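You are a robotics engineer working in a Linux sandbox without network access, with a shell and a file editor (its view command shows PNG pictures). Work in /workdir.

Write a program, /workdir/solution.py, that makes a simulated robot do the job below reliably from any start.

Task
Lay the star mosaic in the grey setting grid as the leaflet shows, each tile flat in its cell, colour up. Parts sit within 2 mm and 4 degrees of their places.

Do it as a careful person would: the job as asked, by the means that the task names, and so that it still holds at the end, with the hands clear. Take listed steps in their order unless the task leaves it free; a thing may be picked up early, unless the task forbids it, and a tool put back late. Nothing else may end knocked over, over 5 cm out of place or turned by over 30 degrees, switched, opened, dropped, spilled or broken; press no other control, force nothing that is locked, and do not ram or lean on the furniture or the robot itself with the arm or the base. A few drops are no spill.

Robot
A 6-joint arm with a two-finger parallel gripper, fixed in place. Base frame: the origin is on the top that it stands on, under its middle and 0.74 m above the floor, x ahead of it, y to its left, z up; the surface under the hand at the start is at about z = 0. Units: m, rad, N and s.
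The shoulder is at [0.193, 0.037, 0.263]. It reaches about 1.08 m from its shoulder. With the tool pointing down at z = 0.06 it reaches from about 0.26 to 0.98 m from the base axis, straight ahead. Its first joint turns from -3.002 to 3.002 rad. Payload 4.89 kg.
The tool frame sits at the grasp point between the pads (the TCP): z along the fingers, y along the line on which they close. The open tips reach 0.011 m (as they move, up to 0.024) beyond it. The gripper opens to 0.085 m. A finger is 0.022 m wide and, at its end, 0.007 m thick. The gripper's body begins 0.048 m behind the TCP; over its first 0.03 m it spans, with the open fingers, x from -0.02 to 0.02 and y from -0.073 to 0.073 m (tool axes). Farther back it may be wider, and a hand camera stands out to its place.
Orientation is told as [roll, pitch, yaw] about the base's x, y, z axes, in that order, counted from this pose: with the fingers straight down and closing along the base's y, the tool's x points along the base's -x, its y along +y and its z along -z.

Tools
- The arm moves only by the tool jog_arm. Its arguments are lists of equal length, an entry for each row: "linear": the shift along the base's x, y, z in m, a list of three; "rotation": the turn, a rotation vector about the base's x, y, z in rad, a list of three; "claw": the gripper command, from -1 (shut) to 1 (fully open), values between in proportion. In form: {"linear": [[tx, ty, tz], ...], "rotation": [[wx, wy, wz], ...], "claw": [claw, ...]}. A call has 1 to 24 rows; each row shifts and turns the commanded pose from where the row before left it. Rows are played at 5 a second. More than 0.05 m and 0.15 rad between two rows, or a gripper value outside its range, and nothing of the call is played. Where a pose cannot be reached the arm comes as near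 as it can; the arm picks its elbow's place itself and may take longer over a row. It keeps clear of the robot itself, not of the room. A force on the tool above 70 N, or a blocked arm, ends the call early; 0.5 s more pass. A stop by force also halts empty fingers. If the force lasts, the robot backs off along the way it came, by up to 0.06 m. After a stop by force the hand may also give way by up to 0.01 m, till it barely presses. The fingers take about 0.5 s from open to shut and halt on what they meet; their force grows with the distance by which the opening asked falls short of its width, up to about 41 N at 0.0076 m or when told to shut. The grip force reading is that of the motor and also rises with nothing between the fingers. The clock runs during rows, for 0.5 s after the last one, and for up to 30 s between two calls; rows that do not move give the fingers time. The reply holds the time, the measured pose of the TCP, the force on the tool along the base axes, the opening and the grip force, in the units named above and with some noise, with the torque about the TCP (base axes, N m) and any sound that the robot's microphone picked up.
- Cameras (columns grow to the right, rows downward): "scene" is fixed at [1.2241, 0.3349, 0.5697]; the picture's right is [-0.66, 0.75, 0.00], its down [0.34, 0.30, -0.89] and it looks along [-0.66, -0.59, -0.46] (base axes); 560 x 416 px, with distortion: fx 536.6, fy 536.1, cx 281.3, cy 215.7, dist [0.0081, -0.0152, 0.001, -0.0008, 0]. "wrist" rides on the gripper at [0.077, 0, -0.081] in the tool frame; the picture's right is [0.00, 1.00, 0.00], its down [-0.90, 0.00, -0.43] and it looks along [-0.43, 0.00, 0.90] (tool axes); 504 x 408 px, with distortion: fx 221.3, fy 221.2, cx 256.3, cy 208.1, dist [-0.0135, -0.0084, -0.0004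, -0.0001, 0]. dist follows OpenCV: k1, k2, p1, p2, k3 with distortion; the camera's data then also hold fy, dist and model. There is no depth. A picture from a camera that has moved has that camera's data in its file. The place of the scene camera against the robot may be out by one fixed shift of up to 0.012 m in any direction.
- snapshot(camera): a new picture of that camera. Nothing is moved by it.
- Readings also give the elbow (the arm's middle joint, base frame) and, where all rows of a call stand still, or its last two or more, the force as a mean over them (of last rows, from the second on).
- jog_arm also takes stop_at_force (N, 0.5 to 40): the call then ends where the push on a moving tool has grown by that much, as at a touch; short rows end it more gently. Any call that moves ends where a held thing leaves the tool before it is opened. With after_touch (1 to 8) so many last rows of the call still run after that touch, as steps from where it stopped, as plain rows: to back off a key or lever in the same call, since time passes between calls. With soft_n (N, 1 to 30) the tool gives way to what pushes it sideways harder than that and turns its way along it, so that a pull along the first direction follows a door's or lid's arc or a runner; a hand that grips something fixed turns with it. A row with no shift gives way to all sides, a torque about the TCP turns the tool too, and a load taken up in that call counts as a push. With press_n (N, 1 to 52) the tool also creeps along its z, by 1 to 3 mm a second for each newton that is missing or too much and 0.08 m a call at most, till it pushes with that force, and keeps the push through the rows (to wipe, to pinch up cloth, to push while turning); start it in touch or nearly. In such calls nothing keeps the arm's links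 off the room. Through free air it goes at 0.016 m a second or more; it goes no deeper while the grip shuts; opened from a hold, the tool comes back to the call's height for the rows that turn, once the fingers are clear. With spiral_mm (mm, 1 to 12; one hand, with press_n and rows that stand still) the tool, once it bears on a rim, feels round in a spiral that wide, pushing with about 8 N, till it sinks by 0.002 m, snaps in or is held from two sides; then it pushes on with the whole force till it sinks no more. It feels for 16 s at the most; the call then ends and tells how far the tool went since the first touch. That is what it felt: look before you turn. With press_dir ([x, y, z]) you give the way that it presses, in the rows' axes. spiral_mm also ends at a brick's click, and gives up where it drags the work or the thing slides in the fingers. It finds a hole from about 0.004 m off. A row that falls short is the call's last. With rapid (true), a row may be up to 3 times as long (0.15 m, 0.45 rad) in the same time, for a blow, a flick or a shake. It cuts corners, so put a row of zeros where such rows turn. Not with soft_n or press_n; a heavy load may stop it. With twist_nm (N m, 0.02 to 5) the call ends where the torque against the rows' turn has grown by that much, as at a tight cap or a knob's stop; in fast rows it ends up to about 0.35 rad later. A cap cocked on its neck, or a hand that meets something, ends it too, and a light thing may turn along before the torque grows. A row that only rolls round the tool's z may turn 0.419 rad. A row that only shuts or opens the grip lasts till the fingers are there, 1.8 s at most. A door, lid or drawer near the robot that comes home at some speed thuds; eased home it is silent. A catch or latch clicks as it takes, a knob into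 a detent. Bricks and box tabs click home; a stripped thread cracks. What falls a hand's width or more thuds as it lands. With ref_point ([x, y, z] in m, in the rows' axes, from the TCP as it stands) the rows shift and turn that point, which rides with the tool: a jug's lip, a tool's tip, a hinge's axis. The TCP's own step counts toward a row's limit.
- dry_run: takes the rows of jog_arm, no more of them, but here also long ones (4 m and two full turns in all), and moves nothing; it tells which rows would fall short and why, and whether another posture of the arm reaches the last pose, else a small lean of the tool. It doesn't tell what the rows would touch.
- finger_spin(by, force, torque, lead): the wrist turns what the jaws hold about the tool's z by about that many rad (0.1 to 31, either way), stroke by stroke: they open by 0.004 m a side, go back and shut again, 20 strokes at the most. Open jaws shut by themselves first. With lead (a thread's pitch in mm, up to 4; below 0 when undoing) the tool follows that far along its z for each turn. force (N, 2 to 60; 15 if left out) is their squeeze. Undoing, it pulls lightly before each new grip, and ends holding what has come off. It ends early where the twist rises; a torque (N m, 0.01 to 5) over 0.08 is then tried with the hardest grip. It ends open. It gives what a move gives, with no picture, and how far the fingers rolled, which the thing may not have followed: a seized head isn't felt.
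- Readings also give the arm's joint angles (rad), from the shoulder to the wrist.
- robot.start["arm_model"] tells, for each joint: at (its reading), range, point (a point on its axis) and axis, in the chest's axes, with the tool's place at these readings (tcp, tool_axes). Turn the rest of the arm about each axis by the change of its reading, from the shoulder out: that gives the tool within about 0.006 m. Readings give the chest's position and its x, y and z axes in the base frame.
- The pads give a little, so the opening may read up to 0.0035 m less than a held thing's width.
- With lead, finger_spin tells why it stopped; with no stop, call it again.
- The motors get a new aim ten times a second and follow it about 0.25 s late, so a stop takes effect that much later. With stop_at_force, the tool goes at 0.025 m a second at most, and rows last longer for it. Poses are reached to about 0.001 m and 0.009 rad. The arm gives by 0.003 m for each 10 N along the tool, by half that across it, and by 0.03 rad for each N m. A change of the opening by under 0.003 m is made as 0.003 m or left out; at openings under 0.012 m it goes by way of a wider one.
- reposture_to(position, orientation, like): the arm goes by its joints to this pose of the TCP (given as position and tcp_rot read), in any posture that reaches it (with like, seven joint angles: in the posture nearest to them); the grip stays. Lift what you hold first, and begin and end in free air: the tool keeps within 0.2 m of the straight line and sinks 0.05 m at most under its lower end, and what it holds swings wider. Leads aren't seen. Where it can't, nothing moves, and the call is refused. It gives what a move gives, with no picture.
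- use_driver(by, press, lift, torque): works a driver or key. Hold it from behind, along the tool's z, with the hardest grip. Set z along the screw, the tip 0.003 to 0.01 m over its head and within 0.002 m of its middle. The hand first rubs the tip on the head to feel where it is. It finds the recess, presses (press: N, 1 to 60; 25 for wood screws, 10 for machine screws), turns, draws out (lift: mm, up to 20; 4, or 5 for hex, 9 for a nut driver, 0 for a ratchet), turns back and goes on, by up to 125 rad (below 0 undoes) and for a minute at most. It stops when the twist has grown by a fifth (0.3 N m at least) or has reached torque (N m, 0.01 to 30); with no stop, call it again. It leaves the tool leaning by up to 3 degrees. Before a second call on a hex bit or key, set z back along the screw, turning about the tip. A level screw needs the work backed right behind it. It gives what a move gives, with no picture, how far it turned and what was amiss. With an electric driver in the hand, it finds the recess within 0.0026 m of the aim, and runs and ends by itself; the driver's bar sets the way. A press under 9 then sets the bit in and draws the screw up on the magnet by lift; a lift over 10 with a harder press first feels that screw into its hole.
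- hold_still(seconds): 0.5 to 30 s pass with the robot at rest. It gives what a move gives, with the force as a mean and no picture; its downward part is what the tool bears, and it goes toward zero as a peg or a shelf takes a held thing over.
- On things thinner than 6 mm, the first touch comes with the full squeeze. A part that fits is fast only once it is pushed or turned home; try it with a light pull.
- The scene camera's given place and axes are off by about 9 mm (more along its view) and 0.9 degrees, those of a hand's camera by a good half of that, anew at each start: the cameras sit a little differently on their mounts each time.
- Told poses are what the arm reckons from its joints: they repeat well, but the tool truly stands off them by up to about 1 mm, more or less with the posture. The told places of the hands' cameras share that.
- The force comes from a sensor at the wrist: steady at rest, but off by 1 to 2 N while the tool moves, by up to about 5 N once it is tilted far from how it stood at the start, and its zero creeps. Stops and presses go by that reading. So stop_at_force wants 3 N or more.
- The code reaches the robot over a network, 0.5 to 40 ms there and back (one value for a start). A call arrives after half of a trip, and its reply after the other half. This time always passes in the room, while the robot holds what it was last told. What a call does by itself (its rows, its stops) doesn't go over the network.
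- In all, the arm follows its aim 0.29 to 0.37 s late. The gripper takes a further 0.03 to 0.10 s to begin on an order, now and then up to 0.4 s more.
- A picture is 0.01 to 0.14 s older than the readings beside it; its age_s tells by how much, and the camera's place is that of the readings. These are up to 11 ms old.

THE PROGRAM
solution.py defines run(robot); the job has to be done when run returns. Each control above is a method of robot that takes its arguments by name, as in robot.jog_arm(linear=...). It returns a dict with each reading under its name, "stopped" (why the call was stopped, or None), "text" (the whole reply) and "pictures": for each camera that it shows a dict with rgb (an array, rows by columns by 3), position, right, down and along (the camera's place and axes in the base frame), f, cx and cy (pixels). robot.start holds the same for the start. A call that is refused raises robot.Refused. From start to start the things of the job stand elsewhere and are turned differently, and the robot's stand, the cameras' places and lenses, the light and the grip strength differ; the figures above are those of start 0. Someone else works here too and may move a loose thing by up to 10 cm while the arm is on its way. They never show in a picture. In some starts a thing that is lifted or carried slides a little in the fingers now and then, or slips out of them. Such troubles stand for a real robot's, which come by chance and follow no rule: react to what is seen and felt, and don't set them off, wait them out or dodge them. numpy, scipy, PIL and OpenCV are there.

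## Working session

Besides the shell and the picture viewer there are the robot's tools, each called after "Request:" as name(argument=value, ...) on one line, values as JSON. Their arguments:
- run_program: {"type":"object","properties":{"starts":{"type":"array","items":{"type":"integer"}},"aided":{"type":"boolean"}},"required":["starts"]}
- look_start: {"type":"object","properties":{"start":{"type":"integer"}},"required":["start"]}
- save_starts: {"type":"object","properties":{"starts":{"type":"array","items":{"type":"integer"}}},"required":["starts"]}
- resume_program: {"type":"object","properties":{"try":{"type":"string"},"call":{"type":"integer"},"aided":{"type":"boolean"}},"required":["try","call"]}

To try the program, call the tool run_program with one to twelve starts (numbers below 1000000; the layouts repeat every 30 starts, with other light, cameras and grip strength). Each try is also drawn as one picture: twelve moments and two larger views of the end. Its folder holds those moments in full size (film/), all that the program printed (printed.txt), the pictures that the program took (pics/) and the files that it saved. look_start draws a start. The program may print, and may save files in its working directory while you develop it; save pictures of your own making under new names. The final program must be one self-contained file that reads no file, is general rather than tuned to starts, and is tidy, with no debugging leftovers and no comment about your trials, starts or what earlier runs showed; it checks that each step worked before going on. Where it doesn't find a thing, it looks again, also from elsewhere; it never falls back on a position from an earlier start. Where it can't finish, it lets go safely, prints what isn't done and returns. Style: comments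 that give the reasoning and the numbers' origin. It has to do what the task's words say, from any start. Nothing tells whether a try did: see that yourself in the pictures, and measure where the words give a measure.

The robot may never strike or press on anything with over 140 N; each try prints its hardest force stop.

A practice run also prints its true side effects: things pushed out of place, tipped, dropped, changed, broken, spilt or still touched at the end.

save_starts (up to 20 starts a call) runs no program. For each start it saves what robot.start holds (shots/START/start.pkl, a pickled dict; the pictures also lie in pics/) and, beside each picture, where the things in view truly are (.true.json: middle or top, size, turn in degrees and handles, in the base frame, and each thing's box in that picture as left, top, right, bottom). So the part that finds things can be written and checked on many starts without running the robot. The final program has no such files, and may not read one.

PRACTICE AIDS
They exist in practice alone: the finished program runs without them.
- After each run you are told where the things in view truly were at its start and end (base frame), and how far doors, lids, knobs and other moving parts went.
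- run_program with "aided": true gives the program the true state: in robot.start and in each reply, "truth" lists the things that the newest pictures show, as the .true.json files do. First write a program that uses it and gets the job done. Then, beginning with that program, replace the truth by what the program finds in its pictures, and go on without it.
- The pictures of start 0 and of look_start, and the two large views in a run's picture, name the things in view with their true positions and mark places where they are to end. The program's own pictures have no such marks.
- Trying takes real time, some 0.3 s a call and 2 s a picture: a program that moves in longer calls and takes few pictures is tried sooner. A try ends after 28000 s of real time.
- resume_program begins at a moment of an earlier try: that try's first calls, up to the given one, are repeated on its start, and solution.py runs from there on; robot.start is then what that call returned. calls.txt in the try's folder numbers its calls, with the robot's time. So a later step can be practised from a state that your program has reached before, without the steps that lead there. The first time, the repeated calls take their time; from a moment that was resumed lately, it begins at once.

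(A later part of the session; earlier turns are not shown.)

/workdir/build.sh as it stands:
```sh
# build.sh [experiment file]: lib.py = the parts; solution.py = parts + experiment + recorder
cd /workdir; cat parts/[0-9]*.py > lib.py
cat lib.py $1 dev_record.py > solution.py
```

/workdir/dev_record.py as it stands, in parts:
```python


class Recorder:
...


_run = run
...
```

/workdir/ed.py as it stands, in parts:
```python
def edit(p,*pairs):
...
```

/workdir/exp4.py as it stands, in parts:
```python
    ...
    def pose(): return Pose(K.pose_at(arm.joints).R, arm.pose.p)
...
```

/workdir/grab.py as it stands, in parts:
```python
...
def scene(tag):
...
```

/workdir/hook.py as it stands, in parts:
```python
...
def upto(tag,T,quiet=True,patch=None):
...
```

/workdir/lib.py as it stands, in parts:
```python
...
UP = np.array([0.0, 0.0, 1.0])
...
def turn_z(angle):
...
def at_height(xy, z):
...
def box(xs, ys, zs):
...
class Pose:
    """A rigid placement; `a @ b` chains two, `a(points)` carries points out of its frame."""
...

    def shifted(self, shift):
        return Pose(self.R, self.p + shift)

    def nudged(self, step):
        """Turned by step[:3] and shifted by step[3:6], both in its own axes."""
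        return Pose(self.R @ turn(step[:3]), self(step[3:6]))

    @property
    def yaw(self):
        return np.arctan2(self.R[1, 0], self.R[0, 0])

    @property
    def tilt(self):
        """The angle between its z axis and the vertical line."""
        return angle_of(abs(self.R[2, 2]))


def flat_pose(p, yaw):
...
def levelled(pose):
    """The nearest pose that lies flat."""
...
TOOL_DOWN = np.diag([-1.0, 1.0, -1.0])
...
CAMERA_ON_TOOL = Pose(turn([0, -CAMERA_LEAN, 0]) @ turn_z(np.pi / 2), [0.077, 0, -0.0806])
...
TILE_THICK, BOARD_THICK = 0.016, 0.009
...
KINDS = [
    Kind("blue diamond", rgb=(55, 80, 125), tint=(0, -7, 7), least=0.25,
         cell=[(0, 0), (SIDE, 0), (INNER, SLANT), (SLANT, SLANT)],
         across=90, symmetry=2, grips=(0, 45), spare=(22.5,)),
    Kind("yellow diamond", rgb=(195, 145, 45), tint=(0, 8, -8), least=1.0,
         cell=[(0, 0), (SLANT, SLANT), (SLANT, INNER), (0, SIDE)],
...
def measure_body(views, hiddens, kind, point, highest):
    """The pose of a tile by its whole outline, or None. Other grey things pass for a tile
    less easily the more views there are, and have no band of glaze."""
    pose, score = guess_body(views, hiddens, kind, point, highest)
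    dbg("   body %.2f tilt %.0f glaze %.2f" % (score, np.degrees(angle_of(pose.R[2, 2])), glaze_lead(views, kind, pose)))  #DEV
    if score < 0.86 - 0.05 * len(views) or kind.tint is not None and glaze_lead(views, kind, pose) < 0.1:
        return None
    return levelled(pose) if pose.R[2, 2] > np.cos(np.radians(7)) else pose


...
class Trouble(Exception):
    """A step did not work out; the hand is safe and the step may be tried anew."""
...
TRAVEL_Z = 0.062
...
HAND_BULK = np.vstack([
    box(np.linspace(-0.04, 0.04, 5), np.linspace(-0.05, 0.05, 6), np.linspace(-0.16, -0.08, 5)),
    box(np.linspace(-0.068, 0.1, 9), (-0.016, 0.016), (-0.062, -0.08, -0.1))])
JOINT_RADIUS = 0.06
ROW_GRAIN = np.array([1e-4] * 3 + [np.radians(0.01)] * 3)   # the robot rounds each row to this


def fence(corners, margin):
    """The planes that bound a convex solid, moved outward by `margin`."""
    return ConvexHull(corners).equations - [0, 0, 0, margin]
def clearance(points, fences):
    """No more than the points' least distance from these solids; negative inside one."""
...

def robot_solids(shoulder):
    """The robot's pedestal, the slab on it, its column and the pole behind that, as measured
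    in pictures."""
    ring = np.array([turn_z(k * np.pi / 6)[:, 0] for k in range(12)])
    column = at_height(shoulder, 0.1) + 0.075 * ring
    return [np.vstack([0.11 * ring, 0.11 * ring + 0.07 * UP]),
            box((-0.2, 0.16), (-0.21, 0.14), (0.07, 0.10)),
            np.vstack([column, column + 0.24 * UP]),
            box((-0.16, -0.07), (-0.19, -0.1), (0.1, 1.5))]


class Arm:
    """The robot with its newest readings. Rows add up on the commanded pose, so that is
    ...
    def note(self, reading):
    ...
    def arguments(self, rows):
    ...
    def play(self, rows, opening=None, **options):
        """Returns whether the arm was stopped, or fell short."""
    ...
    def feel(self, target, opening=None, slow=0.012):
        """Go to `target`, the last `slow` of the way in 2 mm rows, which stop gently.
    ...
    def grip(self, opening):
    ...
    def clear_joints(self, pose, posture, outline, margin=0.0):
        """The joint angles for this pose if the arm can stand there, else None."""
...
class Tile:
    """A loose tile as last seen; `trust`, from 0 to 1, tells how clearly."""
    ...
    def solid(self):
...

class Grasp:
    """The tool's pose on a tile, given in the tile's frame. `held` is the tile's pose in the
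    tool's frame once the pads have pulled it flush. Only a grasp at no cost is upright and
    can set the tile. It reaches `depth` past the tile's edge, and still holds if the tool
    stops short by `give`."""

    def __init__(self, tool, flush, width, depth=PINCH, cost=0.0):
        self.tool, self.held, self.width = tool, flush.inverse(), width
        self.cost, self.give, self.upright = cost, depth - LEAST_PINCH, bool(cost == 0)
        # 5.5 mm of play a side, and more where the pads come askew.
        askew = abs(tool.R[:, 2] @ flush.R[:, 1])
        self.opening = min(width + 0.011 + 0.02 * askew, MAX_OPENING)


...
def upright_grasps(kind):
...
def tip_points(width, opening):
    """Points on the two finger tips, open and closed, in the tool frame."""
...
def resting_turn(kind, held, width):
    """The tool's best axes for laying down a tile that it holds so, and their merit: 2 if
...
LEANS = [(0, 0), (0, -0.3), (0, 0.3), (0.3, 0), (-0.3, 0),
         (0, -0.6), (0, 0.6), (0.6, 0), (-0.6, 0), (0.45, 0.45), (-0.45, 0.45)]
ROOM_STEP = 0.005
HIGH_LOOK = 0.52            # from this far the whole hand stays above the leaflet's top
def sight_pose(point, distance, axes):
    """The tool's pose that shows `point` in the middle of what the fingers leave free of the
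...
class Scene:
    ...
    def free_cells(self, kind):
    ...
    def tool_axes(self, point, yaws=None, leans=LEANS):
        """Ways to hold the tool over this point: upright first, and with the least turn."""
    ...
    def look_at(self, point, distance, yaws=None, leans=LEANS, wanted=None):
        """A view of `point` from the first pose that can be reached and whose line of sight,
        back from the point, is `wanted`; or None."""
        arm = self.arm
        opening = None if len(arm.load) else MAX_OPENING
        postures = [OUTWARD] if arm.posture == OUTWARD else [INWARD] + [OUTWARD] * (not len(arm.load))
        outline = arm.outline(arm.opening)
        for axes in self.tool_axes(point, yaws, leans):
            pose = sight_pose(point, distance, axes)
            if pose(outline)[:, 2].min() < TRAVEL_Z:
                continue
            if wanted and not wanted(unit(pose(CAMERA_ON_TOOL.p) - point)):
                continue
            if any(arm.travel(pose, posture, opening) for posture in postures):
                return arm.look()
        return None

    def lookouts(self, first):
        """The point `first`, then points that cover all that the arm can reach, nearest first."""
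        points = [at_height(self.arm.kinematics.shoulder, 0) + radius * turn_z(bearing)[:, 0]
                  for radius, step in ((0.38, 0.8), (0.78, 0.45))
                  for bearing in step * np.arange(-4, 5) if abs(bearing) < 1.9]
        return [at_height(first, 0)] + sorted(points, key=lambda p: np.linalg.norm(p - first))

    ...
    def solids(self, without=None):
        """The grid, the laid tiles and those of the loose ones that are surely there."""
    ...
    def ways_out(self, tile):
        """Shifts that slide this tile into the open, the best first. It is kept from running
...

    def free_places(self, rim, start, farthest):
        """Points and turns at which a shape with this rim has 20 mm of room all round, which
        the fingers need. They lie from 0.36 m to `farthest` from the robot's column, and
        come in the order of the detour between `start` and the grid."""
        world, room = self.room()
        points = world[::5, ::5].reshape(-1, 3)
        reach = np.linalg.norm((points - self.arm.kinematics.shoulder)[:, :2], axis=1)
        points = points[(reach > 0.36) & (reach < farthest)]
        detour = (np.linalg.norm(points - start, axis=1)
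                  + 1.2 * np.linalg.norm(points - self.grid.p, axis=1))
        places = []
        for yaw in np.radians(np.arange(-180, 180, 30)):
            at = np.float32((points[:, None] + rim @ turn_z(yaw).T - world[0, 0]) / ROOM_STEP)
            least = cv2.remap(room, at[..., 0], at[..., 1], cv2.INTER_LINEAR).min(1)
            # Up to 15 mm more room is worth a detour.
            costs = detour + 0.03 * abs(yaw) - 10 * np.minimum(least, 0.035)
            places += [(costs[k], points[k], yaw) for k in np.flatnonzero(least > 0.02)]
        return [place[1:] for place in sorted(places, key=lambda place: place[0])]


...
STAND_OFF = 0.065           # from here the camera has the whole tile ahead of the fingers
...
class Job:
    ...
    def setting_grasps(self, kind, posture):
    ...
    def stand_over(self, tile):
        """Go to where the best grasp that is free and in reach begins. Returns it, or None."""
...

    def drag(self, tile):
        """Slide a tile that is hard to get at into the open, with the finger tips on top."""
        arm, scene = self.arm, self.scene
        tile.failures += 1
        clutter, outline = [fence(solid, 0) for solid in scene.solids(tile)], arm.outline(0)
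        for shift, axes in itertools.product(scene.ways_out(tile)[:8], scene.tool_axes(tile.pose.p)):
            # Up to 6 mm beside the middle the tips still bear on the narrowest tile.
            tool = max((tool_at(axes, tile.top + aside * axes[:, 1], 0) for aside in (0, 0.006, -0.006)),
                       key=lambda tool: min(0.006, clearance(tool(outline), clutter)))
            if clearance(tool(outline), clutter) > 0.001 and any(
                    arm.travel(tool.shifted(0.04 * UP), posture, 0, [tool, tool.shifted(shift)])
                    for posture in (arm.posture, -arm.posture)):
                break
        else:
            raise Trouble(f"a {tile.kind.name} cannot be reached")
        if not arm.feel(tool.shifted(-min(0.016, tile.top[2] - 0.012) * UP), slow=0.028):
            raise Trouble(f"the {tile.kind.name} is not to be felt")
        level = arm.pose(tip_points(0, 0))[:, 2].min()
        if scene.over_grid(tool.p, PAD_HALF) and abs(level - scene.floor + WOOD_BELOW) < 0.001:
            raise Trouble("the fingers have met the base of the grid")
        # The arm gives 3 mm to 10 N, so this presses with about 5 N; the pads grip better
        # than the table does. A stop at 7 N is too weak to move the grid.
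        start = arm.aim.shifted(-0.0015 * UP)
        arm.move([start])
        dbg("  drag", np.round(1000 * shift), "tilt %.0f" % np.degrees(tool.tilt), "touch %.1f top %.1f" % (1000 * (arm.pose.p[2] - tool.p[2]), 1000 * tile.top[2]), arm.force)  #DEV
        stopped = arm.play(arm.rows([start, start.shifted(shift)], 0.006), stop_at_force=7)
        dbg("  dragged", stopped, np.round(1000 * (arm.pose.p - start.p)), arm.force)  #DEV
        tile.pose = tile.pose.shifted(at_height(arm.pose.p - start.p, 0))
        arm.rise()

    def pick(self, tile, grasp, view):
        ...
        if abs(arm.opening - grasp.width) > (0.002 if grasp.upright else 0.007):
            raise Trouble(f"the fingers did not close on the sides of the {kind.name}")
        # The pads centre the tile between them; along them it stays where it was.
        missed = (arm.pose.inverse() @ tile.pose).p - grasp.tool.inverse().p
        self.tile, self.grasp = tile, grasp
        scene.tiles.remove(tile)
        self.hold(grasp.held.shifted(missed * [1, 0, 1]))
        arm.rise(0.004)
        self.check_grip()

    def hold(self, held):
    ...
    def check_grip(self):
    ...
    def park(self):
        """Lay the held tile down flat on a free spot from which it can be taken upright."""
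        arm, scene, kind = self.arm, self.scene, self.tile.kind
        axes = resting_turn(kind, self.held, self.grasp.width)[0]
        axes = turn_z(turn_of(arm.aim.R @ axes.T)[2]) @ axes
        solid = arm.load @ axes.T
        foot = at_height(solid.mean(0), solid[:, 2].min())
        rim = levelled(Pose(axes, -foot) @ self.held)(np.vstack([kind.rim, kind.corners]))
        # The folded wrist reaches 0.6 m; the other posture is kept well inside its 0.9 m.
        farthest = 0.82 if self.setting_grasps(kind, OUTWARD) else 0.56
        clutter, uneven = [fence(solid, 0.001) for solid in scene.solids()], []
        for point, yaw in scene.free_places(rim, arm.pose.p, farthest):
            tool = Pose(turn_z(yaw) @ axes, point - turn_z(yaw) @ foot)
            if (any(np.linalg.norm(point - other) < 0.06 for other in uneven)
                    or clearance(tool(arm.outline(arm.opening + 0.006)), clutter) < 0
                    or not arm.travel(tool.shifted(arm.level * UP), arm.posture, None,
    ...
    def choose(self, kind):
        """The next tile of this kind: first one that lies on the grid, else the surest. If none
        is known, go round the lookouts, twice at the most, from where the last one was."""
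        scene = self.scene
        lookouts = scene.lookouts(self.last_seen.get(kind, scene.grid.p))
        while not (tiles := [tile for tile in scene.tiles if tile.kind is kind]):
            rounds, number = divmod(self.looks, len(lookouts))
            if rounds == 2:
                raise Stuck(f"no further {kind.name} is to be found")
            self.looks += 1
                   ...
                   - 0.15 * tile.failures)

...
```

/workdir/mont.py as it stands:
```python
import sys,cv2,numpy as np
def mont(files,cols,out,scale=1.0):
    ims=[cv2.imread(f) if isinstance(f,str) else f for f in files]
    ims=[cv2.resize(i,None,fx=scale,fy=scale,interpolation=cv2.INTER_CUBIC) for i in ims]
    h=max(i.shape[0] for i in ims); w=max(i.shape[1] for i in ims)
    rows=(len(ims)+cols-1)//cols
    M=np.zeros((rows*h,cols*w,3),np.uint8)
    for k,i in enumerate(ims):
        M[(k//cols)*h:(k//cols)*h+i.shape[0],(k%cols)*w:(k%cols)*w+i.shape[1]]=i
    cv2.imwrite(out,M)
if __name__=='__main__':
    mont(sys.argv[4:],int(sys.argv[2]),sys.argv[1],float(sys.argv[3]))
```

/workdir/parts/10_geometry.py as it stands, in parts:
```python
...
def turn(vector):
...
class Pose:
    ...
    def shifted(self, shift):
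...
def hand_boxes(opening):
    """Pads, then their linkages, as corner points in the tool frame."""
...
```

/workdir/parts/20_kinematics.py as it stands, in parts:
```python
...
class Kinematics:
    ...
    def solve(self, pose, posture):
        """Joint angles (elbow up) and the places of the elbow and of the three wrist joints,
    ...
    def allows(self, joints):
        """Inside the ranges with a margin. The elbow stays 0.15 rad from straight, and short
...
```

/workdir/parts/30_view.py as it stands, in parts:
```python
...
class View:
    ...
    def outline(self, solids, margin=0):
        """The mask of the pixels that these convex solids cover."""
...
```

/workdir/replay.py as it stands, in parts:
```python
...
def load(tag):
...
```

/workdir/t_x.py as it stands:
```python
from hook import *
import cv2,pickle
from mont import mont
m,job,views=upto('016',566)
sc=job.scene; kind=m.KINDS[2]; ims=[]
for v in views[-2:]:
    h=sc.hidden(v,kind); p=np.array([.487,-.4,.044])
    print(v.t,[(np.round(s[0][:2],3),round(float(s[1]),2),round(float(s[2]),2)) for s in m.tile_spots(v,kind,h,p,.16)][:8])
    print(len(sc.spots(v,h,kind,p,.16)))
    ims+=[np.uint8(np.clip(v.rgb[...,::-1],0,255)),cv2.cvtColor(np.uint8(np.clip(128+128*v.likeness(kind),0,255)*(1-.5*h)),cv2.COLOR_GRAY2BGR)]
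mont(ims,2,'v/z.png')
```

View /workdir/v/a.png

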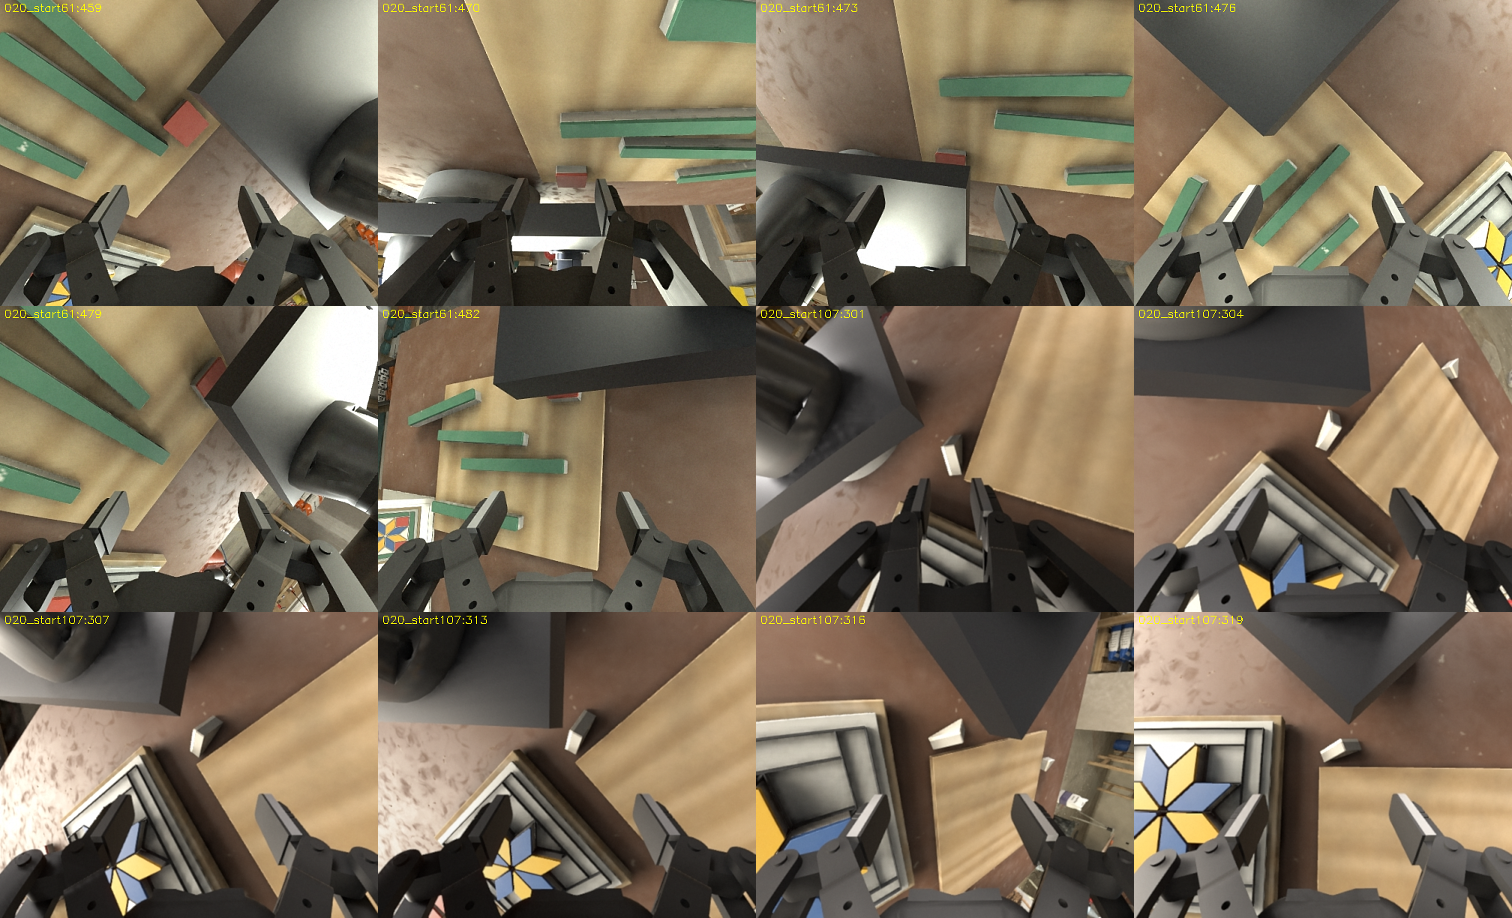

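```bash
cd /workdir && python t_calls.py 020_start149 594 612 | cut -c1-260
```

```text
378 595.0 jog 6 [15.6  1.5 53.9] {} -> [ 0.0388 -0.4469  0.084 ] [ 0.   -0.28 -3.05] F [0.5, -0.6, -0.3] w 0.0574 None
379 dry every row is in reach
380 596.4 jog 2 [1.9 0.2 8.4] {} -> [ 0.0409 -0.4464  0.0921] [ 0.   -0.27 -3.05] F [0.8, -0.9, -0.5] w 0.0543 None
381 snapshot
382 dry every row is in reach
383 602.3 jog 24 [  6.3 -28.7  26.5] {} -> [ 0.0467 -0.4749  0.1186] [ 0.18  0.15 -0.51] F [0.5, -0.2, 0.2] w 0.0851 None
384 604.4 jog 7 [ 2.2 -3.9  6.6] {} -> [ 0.049  -0.4794  0.1248] [ 0.29 -0.05  0.09] F [0.8, 0.0, -0.6] w 0.0851 None
385 snapshot
386 dry every row is in reach
387 607.1 jog 8 [ -8.3  32.3 -32.8] {} -> [ 0.0405 -0.447   0.0926] [0.   0.28 0.09] F [0.6, -0.6, 0.0] w 0.0543 None
388 611.8 jog 14 [-17.8  -1.5 -62.5] {'stop_at_force': 4} -> [ 0.0225 -0.4482  0.0299] [0.   0.28 0.09] F [0.5, -0.4, 0.3] w 0.0543 None
```

```bash
cd /workdir && cat > /tmp/t.py <<'EOF'
import hook,numpy as np
m,job,views=hook.upto('020_start149',596)
arm=job.arm; tile=min(job.scene.tiles,key=lambda t:np.linalg.norm(t.pose.p[:2]-[.025,-.448]))
print(np.round(arm.joints,2),arm.posture,job.scene.free_cells(tile.kind),len(job.barred),[len(job.setting_grasps(tile.kind,p)) for p in (1,-1)])
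print(np.round(job.scene.leaflet(m.LEAFLET),2))
for g in m.upright_grasps(tile.kind):
    tool=tile.pose@g.tool; o=arm.outline(g.opening)
    sol=arm.kinematics.solve(tool,1); j,(e,*w)=sol; links=np.vstack([np.linspace(e,w[0],5),w])
    rest=tool(np.vstack(m.hand_boxes(g.opening)[2:]+[m.HAND_BULK])); shallow = tool.shifted(min(0, 0.002 - g.give) * tool.R[:, 2])
    f=shallow(m.tip_points(g.width,g.opening)); cl=[m.fence(s,.001) for s in job.scene.solids(tile)]
    print(np.round(j,2),arm.kinematics.allows(j),[round(m.clearance(tool(o),[x]),3) for x in arm.fences],[round(m.clearance(links,[x]),3) for x in arm.fences],m.clearance(np.vstack([f,rest]),cl),rest[:,2].min())
EOF
PYTHONPATH=. python /tmp/t.py
```

```text
Traceback (most recent call last):
  File "/tmp/t.py", line 1, in <module>
    import hook,numpy as np
  File "/workdir/hook.py", line 2, in <module>
    import sys,glob,types,replay,numpy as np
  File "/workdir/replay.py", line 1, in <module>
    import pickle,glob,cv2,numpy as np
ModuleNotFoundError: No module named 'cv2'
```

```bash
cd /workdir && echo $PYTHONPATH; cp /tmp/t.py t_x.py; python t_x.py
```

```text
time
[-1.77  0.34  2.33  2.74  1.83  1.26] 1 [1, 2, 3] 0 [4, 4]
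[[ 0.67 -0.1   0.  ]
 [ 0.37 -0.39  0.  ]
 [ 0.47 -0.49  0.26]
 [ 0.78 -0.2   0.26]]
[-1.95  0.48  2.32  2.8   1.57  2.66] True [np.float64(0.258), np.float64(0.164), np.float64(0.295), np.float64(0.184), np.float64(0.212)] [np.float64(0.2), np.float64(0.165), np.float64(0.184), np.float64(0.039), np.float64(0.3)] 0.030799387535450806 0.0298806262736662
[-1.95  0.48  2.32  2.8   1.57  1.09] True [np.float64(0.254), np.float64(0.159), np.float64(0.289), np.float64(0.179), np.float64(0.194)] [np.float64(0.2), np.float64(0.165), np.float64(0.184), np.float64(0.039), np.float64(0.3)] 0.0423378924701614 0.0298806262736662
[-1.95  0.48  2.32  2.8   1.57 -0.48] True [np.float64(0.227), np.float64(0.132), np.float64(0.265), np.float64(0.152), np.float64(0.212)] [np.float64(0.2), np.float64(0.165), np.float64(0.184), np.float64(0.039), np.float64(0.3)] 0.030799387535450806 0.0298806262736662
[-1.95  0.48  2.32  2.8   1.57 -2.05] True [np.float64(0.254), np.float64(0.159), np.float64(0.289), np.float64(0.179), np.float64(0.219)] [np.float64(0.2), np.float64(0.165), np.float64(0.184), np.float64(0.039), np.float64(0.3)] 0.0423378924701614 0.0298806262736662
```

```bash
cd /workdir && cat > /tmp/e.py <<'EOF'
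from ed import edit
edit('60_grasps.py',
(('''    @property
    def top(self):''','''class Grasp:'''),
'''    def tops(self):
        """Points of its upper surface: over its middle, then 0.6 of the way to its corners and
        to the middles of its sides."""
        middle, planes = self.solid.mean(0), fence(self.solid, 0)
        corners = self.kind.corners - TILE_THICK / 2 * UP
        outer = self.pose(np.vstack([corners, (corners + np.roll(corners, 1, 0)) / 2]))
        points, planes = np.vstack([middle, middle + 0.6 * (outer - middle)]), planes[planes[:, 2] > 0.1]
        return points - np.outer(((points @ planes[:, :3].T + planes[:, 3]) / planes[:, 2]).max(1), UP)


'''))
edit('70_scene.py',
('''         (0, -0.6), (0, 0.6), (0.6, 0), (-0.6, 0), (0.45, 0.45), (-0.45, 0.45)]
''','''         (0, -0.6), (0, 0.6), (0.6, 0), (-0.6, 0), (0.45, 0.45), (-0.45, 0.45),
         (0, -0.85), (0, 0.85), (0.35, 0.78), (-0.35, 0.78), (0.6, 0.6), (-0.6, 0.6)]
'''),
('''        for axes in self.tool_axes(point, yaws, leans):
            pose = sight_pose(point, distance, axes)
            if pose(outline)[:, 2].min() < TRAVEL_Z:
                continue
''','''        # The robot's slab overhangs the table. Sights that pass it with 12 mm to spare go first.
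        for margin, axes in itertools.product((0.012, 0), self.tool_axes(point, yaws, leans)):
            pose = sight_pose(point, distance, axes)
            passing = clearance(np.linspace(point, pose(CAMERA_ON_TOOL.p), 80), [fence(SLAB, 0)])
            if pose(outline)[:, 2].min() < TRAVEL_Z or passing < margin:
                continue
'''),
('''    def lookouts(self, first):
        """The point `first`, then points that cover all that the arm can reach, nearest first."""
        points = [at_height(self.arm.kinematics.shoulder, 0) + radius * turn_z(bearing)[:, 0]
                  for radius, step in ((0.38, 0.8), (0.78, 0.45))
                  for bearing in step * np.arange(-4, 5) if abs(bearing) < 1.9]
''','''    def lookouts(self, first, further=()):
        """The point `first`, then points that cover all that the arm can reach, nearest first."""
        points = [at_height(self.arm.kinematics.shoulder, 0) + radius * turn_z(bearing)[:, 0]
                  for radius, step in ((0.38, 0.8), (0.78, 0.45))
                  for bearing in step * np.arange(-4, 5) if abs(bearing) < 1.9] + list(further)
'''))
edit('50_arm.py',
('''def robot_solids(shoulder):
    """The robot's pedestal, the slab on it, its column and the pole behind that, as measured
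    in pictures."""
''','''def robot_solids(shoulder):
    """The robot's pedestal, the slab on it, its column and the pole behind that."""
'''),
('''            box((-0.2, 0.16), (-0.21, 0.14), (0.07, 0.10)),
            np.vstack([column, column + 0.24 * UP]),
            box((-0.16, -0.07), (-0.19, -0.1), (0.1, 1.5))]
''','''            SLAB, np.vstack([column, column + 0.24 * UP]), POLE]
'''),
('''JOINT_RADIUS = 0.06
''','''JOINT_RADIUS = 0.06
# Parts of the robot's stand, as measured in pictures, and places from which to see under it.
SLAB = box((-0.2, 0.16), (-0.21, 0.14), (0.07, 0.10))
POLE = box((-0.16, -0.07), (-0.19, -0.1), (0.1, 1.5))
UNDER_SLAB = at_height([(0.02, -0.18), (0.13, -0.15), (0.13, 0.08), (0.05, 0.12)], 0.02)
'''))
edit('80_job.py',
(('''    def drag(self, tile):''','''        level = arm.pose(tip_points(0, 0))[:, 2].min()'''),
'''    def pressing_poses(self, tile, clutter):
        """Free poses of the tool in which the lowest edge of its closed tips is on the tile."""
        arm, tips = self.arm, tip_points(0, 0)
        outline = arm.outline(0)
        for axes, top in itertools.product(self.scene.tool_axes(tile.pose.p), tile.tops()):
            weights = np.exp(-tips @ axes[2] / 0.001)
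            tool = Pose(axes, top - axes @ weights @ tips / weights.sum())
            if (clearance(tool(outline), arm.fences) > 0 and tool(HAND_BULK)[:, 2].min() > 0.014
                    and clearance(tool(outline), clutter) > 0):
                yield tool

    def drag(self, tile):
        """Slide a tile that is hard to get at into the open, with the finger tips on top."""
        arm, scene = self.arm, self.scene
        tile.failures += 1
        clutter = [fence(solid, 0.001) for solid in scene.solids(tile)]
        tools = list(itertools.islice(self.pressing_poses(tile, clutter), 150))
        for shift, tool in itertools.product(scene.ways_out(tile)[:8], tools):
            above = tool.shifted(0.008 * UP)
            if clearance(tool.shifted(shift)(HAND_BULK), clutter) > 0 and any(
                    arm.travel(above.shifted(-0.05 * tool.R[:, 2]), posture, 0,
                               [above, tool, tool.shifted(shift)])
                    for posture in (arm.posture, -arm.posture)):
                break
        else:
            raise Trouble(f"a {tile.kind.name} cannot be reached")
        # The face lies no lower than that of a tile on the table.
        depth = np.clip(tool(tip_points(0, 0))[:, 2].min() - 0.012, 0.004, 0.016)
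        if not (arm.feel(above) or arm.feel(tool.shifted(-depth * UP), slow=0.024)):
            raise Trouble(f"the {tile.kind.name} is not to be felt")
'''),
('''"touch %.1f top %.1f" % (1000 * (arm.pose.p[2] - tool.p[2]), 1000 * tile.top[2])''','''"touch %.1f level %.1f" % (1000 * (arm.pose.p[2] - tool.p[2]), 1000 * level)'''),
('''        lookouts = scene.lookouts(self.last_seen.get(kind, scene.grid.p))
''','''        lookouts = scene.lookouts(self.last_seen.get(kind, scene.grid.p), UNDER_SLAB)
'''),
(('''        rim = levelled(Pose(axes, -foot) @ self.held)''','''            self.check_grip()
            touched = arm.feel(tool.shifted(-0.008 * UP), slow=0.025)'''),
'''        lying = levelled(Pose(axes, -foot) @ self.held)
        clutter, uneven = [fence(solid, 0.001) for solid in scene.solids()], []
        for point, yaw in scene.free_places(lying(np.vstack([kind.rim, kind.corners])), arm.pose.p):
            tool = Pose(turn_z(yaw) @ axes, point - turn_z(yaw) @ foot)
            if (any(np.linalg.norm(point - other) < 0.06 for other in uneven + [self.tile.pose.p])
                    or clearance(tool(arm.outline(arm.opening + 0.006)), clutter) < 0
                    or not handy(flat_pose(point, yaw) @ lying)
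                    or not arm.travel(tool.shifted(arm.level * UP), arm.posture, None,
                                      [tool, tool.shifted(-0.04 * tool.R[:, 2])])):
                continue
'''),
('''        axes = resting_turn(kind, self.held, self.grasp.width)[0]
''','''        grasps = [(grasp, posture, arm.outline(grasp.opening))
                  for posture in (OUTWARD, INWARD) for grasp in self.setting_grasps(kind, posture)]

        def handy(pose):
            """Whether it can be taken upright from this pose, even if it comes to lie 3 cm off."""
            tools = ((pose @ grasp.tool, posture, outline) for grasp, posture, outline in grasps)
            return not grasps or any(all(
                arm.clear_joints(tool.shifted(off), posture, outline) is not None
                for off in box((-0.02, 0.02), (-0.02, 0.02), (STAND_OFF,)))
                for tool, posture, outline in tools)

        axes = resting_turn(kind, self.held, self.grasp.width)[0]
'''))
edit('70_scene.py',
('''    def free_places(self, rim, start, farthest):
        """Points and turns at which a shape with this rim has 20 mm of room all round, which
        the fingers need. They lie from 0.36 m to `farthest` from the robot's column, and
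        come in the order of the detour between `start` and the grid."""
''','''    def free_places(self, rim, start):
        """Points and turns at which a shape with this rim has 20 mm of room all round, which
        the fingers need. They lie well inside the upright tool's reach of 0.28 to 0.94 m from
        the robot's column, and come in the order of the detour between `start` and the grid."""
'''),
('''(reach > 0.36) & (reach < farthest)]''','''(reach > 0.36) & (reach < 0.82)]'''))
EOF
python /tmp/e.py && sh build.sh && cat ed.py && cat > t_new3.py <<'EOF'
import sys,grab,lib,hook,numpy as np,cv2,time,collections,pickle,os
from lib import *
lib.dbg=print
def state(tag,T):
    f='/workdir/cal/st_%s_%d.pkl'%(tag,T)
    if not os.path.exists(f):
        m,old,views=hook.upto(tag,T); s=old.scene
        pickle.dump(dict(grid=(s.grid.R,s.grid.p),boards=s.boards,laid=[(m.KINDS.index(k),i) for k,i in s.laid],tiles=[(m.KINDS.index(t.kind),t.pose.R,t.pose.p,t.trust) for t in s.tiles],reading=old.arm.reading),open(f,'wb'))
    d=pickle.load(open(f,'rb')); job=grab.scene(tag); s=job.scene; arm=job.arm
    s.grid=Pose(*d['grid']); s.boards=d['boards']; s.laid=[(KINDS[k],i) for k,i in d['laid']]; s.tiles=[Tile(KINDS[k],Pose(R,p),t) for k,R,p,t in d['tiles']]
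    c=grab.cal(tag); s.surveys=list(grab.views(tag,range(c['calls'])).values())[-2:]
    arm.note(d['reading']); arm.aim=arm.pose
    arm.in_reach=lambda *a:True
    def mv(path,opening=None,step=0): arm.aim=arm.pose=path[-1]; arm.joints=arm.kinematics.solve(arm.aim,arm.posture)[0]
    arm.move=mv
    def cp(p):
        arm.posture=p; b=arm.joints[0]; mv([Pose(turn_z(b-p*np.pi/2)@TOOL_DOWN,at_height(arm.kinematics.shoulder,.2)+.4*turn_z(b)[:,0])]); return True
    arm.change_posture=cp
    return job
class Done(Exception): pass
def trial(job,tile):
    s,arm=job.scene,job.arm
    print(tile.kind.name,np.round(tile.pose.p,4),np.round(tile.pose.R[:,2],2))
    t=time.process_time(); g=job.stand_over(tile); print('  grasp',g and (g.upright,round(float(g.cost),2),round(np.degrees((tile.pose@g.tool).tilt))),'%.1fs'%(time.process_time()-t))
    if g: return None
    got=[]; tr=arm.travel
    def travel(target,posture,opening=None,then=()):
        ok=tr(target,posture,opening,then)
        if ok and len(then)==3: got.append(then[2].p-then[1].p); print('  drag',np.round(1000*got[0]),'tilt %.0f'%np.degrees(target.tilt),'posture',posture); raise Done
        return ok
    arm.travel=travel; t=time.process_time()
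    try: job.drag(tile)
    except Trouble as e: print(' ',e)
    except Done: pass
    arm.travel=tr; print('  %.1fs'%(time.process_time()-t))
    return got[0] if got else None
if __name__=='__main__':
    job=state(sys.argv[1],int(sys.argv[2])); P=np.array([float(x) for x in sys.argv[3:5]])
    tile=min(job.scene.tiles,key=lambda t:np.linalg.norm(t.pose.p[:2]-P))
    if len(sys.argv)>5: tile.pose.p[:2]=[float(x) for x in sys.argv[5:7]]
    for _ in range(4):
        d=trial(job,tile)
        if d is None: break
        tile.pose=tile.pose.shifted(d)
EOF
(python t_new3.py 020_start107 533 0.158 0.134 > /tmp/a.txt 2>&1 & python t_new3.py 020_start61 750 0.177 -0.175 0.111 -0.181 > /tmp/b.txt 2>&1; wait); cat /tmp/a.txt /tmp/b.txt
```

```text
def edit(p,*pairs):
    p='/workdir/parts/'+p; s=open(p).read()
    for a,b in pairs:
        if isinstance(a,tuple): a=s[s.index(a[0]):s.index(a[1],s.index(a[0])) if a[1] else None]
        assert s.count(a)==1,(s.count(a),a)
        s=s.replace(a,b)
    open(p,'w').write(s)
time
white triangle [0.1556 0.1263 0.0153] [-0.43 -0.9   0.04]
  grasp None 0.3s
Traceback (most recent call last):
  File "/workdir/t_new3.py", line 42, in <module>
    d=trial(job,tile)
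  File "/workdir/t_new3.py", line 32, in trial
    try: job.drag(tile)
         ~~~~~~~~^^^^^^
  File "/workdir/lib.py", line 1832, in drag
    tools = list(itertools.islice(self.pressing_poses(tile, clutter), 150))
  File "/workdir/lib.py", line 1822, in pressing_poses
    tool = Pose(axes, top - axes @ weights @ tips / weights.sum())
                            ~~~~~^~~~~~~~~
ValueError: matmul: Input operand 1 has a mismatch in its core dimension 0, with gufunc signature (n?,k),(k,m?)->(n?,m?) (size 24 is different from 3)
time
red square [ 0.111 -0.181  0.024] [0. 0. 1.]
  grasp None 0.5s
Traceback (most recent call last):
  File "/workdir/t_new3.py", line 42, in <module>
    d=trial(job,tile)
  File "/workdir/t_new3.py", line 32, in trial
    try: job.drag(tile)
         ~~~~~~~~^^^^^^
  File "/workdir/lib.py", line 1832, in drag
    tools = list(itertools.islice(self.pressing_poses(tile, clutter), 150))
  File "/workdir/lib.py", line 1822, in pressing_poses
    tool = Pose(axes, top - axes @ weights @ tips / weights.sum())
                            ~~~~~^~~~~~~~~
ValueError: matmul: Input operand 1 has a mismatch in its core dimension 0, with gufunc signature (n?,k),(k,m?)->(n?,m?) (size 24 is different from 3)
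```

```bash
cd /workdir && sed -i 's/top - axes @ weights @ tips \/ weights.sum())/top - axes @ (weights @ tips) \/ weights.sum())/' parts/80_job.py && sh build.sh && (python t_new3.py 020_start107 533 0.158 0.134 > /tmp/a.txt 2>&1 & python t_new3.py 020_start61 750 0.177 -0.175 0.111 -0.181 > /tmp/b.txt 2>&1; wait); cat /tmp/a.txt /tmp/b.txt
```

```text
white triangle [0.1556 0.1263 0.0153] [-0.43 -0.9   0.04]
  grasp None 0.4s
  drag [-143.  109.    0.] tilt 34 posture 1
  0.3s
white triangle [0.0122 0.2351 0.0153] [-0.43 -0.9   0.04]
  grasp (False, 3.59, 16) 0.1s
red square [ 0.111 -0.181  0.024] [0. 0. 1.]
  grasp None 0.5s
  a red square cannot be reached
  0.4s
```

```bash
cd /workdir && cat > t_x.py <<'EOF'
from t_new3 import *
job=state('020_start61',750); s,arm=job.scene,job.arm
tile=min(s.tiles,key=lambda t:np.linalg.norm(t.pose.p[:2]-[.177,-.175]))
tips=tip_points(0,0); outline=arm.outline(0)
for P in ([.111,-.181],[.111,-.17],[.111,-.16],[.13,-.1],[.12,-.1]):
  tile.pose.p[:2]=P
  clutter=[fence(x,.001) for x in s.solids(tile)]; why=collections.Counter(); ok=[]
  for tilt,head,spin in itertools.product((.45,.6,.7,.8,.9,1.0),np.radians(np.arange(0,360,22.5)),np.radians(np.arange(0,360,30))):
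    axes=turn(tilt*turn_z(head)[:,0])@turn_z(spin+head)@TOOL_DOWN
    for k,top in enumerate(tile.tops()):
        w=np.exp(-tips@axes[2]/.001); tool=Pose(axes,top-axes@(w@tips)/w.sum())
        if clearance(tool(outline),arm.fences[1:2])<0: why['slab']+=1; continue
        if tool(HAND_BULK)[:,2].min()<.014: why['low']+=1; continue
        if clearance(tool(outline),clutter)<0: why['clutter']+=1; continue
        ps=[p for p in(1,-1) if arm.clear_joints(tool,p,outline) is not None]
        if not ps: why['joints']+=1; continue
        ok.append((tilt,round(np.degrees(head)),round(np.degrees(spin)),k,ps))
  print(P,dict(why),len(ok),ok[:12])
EOF
python t_x.py
```

```text
[0.111, -0.181] {'slab': 10368} 0 []
[0.111, -0.17] {'slab': 10368} 0 []
[0.111, -0.16] {'slab': 10368} 0 []
[0.13, -0.1] {'slab': 10368} 0 []
[0.12, -0.1] {'slab': 10368} 0 []
```

```bash
cd /workdir && cat > exp6.py <<'EOF'


# ---- practice only: let go of tiles on the way, to test the recovery
_move = Arm.move
def _dropping(self, poses, opening=None, step=0.045):
    if not hasattr(self, "rng"):
        self.rng = np.random.default_rng(int(self.robot.start["pictures"]["wrist"]["rgb"].sum()))
    if len(self.load) and step == 0.045 and len(poses) > 3 and self.rng.random() < 0.3:
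        rows = self.rows([self.aim] + poses, step)
        k = int(self.rng.integers(0, len(rows) - 2))
        if k and self.play(rows[:k], opening):
            raise Trouble(f"the arm did not get through: {self.reading['stopped']}")
        args = self.arguments(rows[k:k + 3])
        args["claw"] = args["claw"][:1] + [min(1.0, args["claw"][0] + 0.4)] * (len(args["claw"]) - 1)
        self.note(self.robot.jog_arm(**args))
        self.aim, self.landings = self.pose, 1
        self.grip(self.asked)
        raise Trouble("TEST DROP at %s" % np.round(self.pose.p, 3))
    _move(self, poses, opening, step)
Arm.move = _dropping
EOF
sh build.sh exp6.py && python -c "import solution" && cp -r parts parts_021
```

```text
(no output)
```

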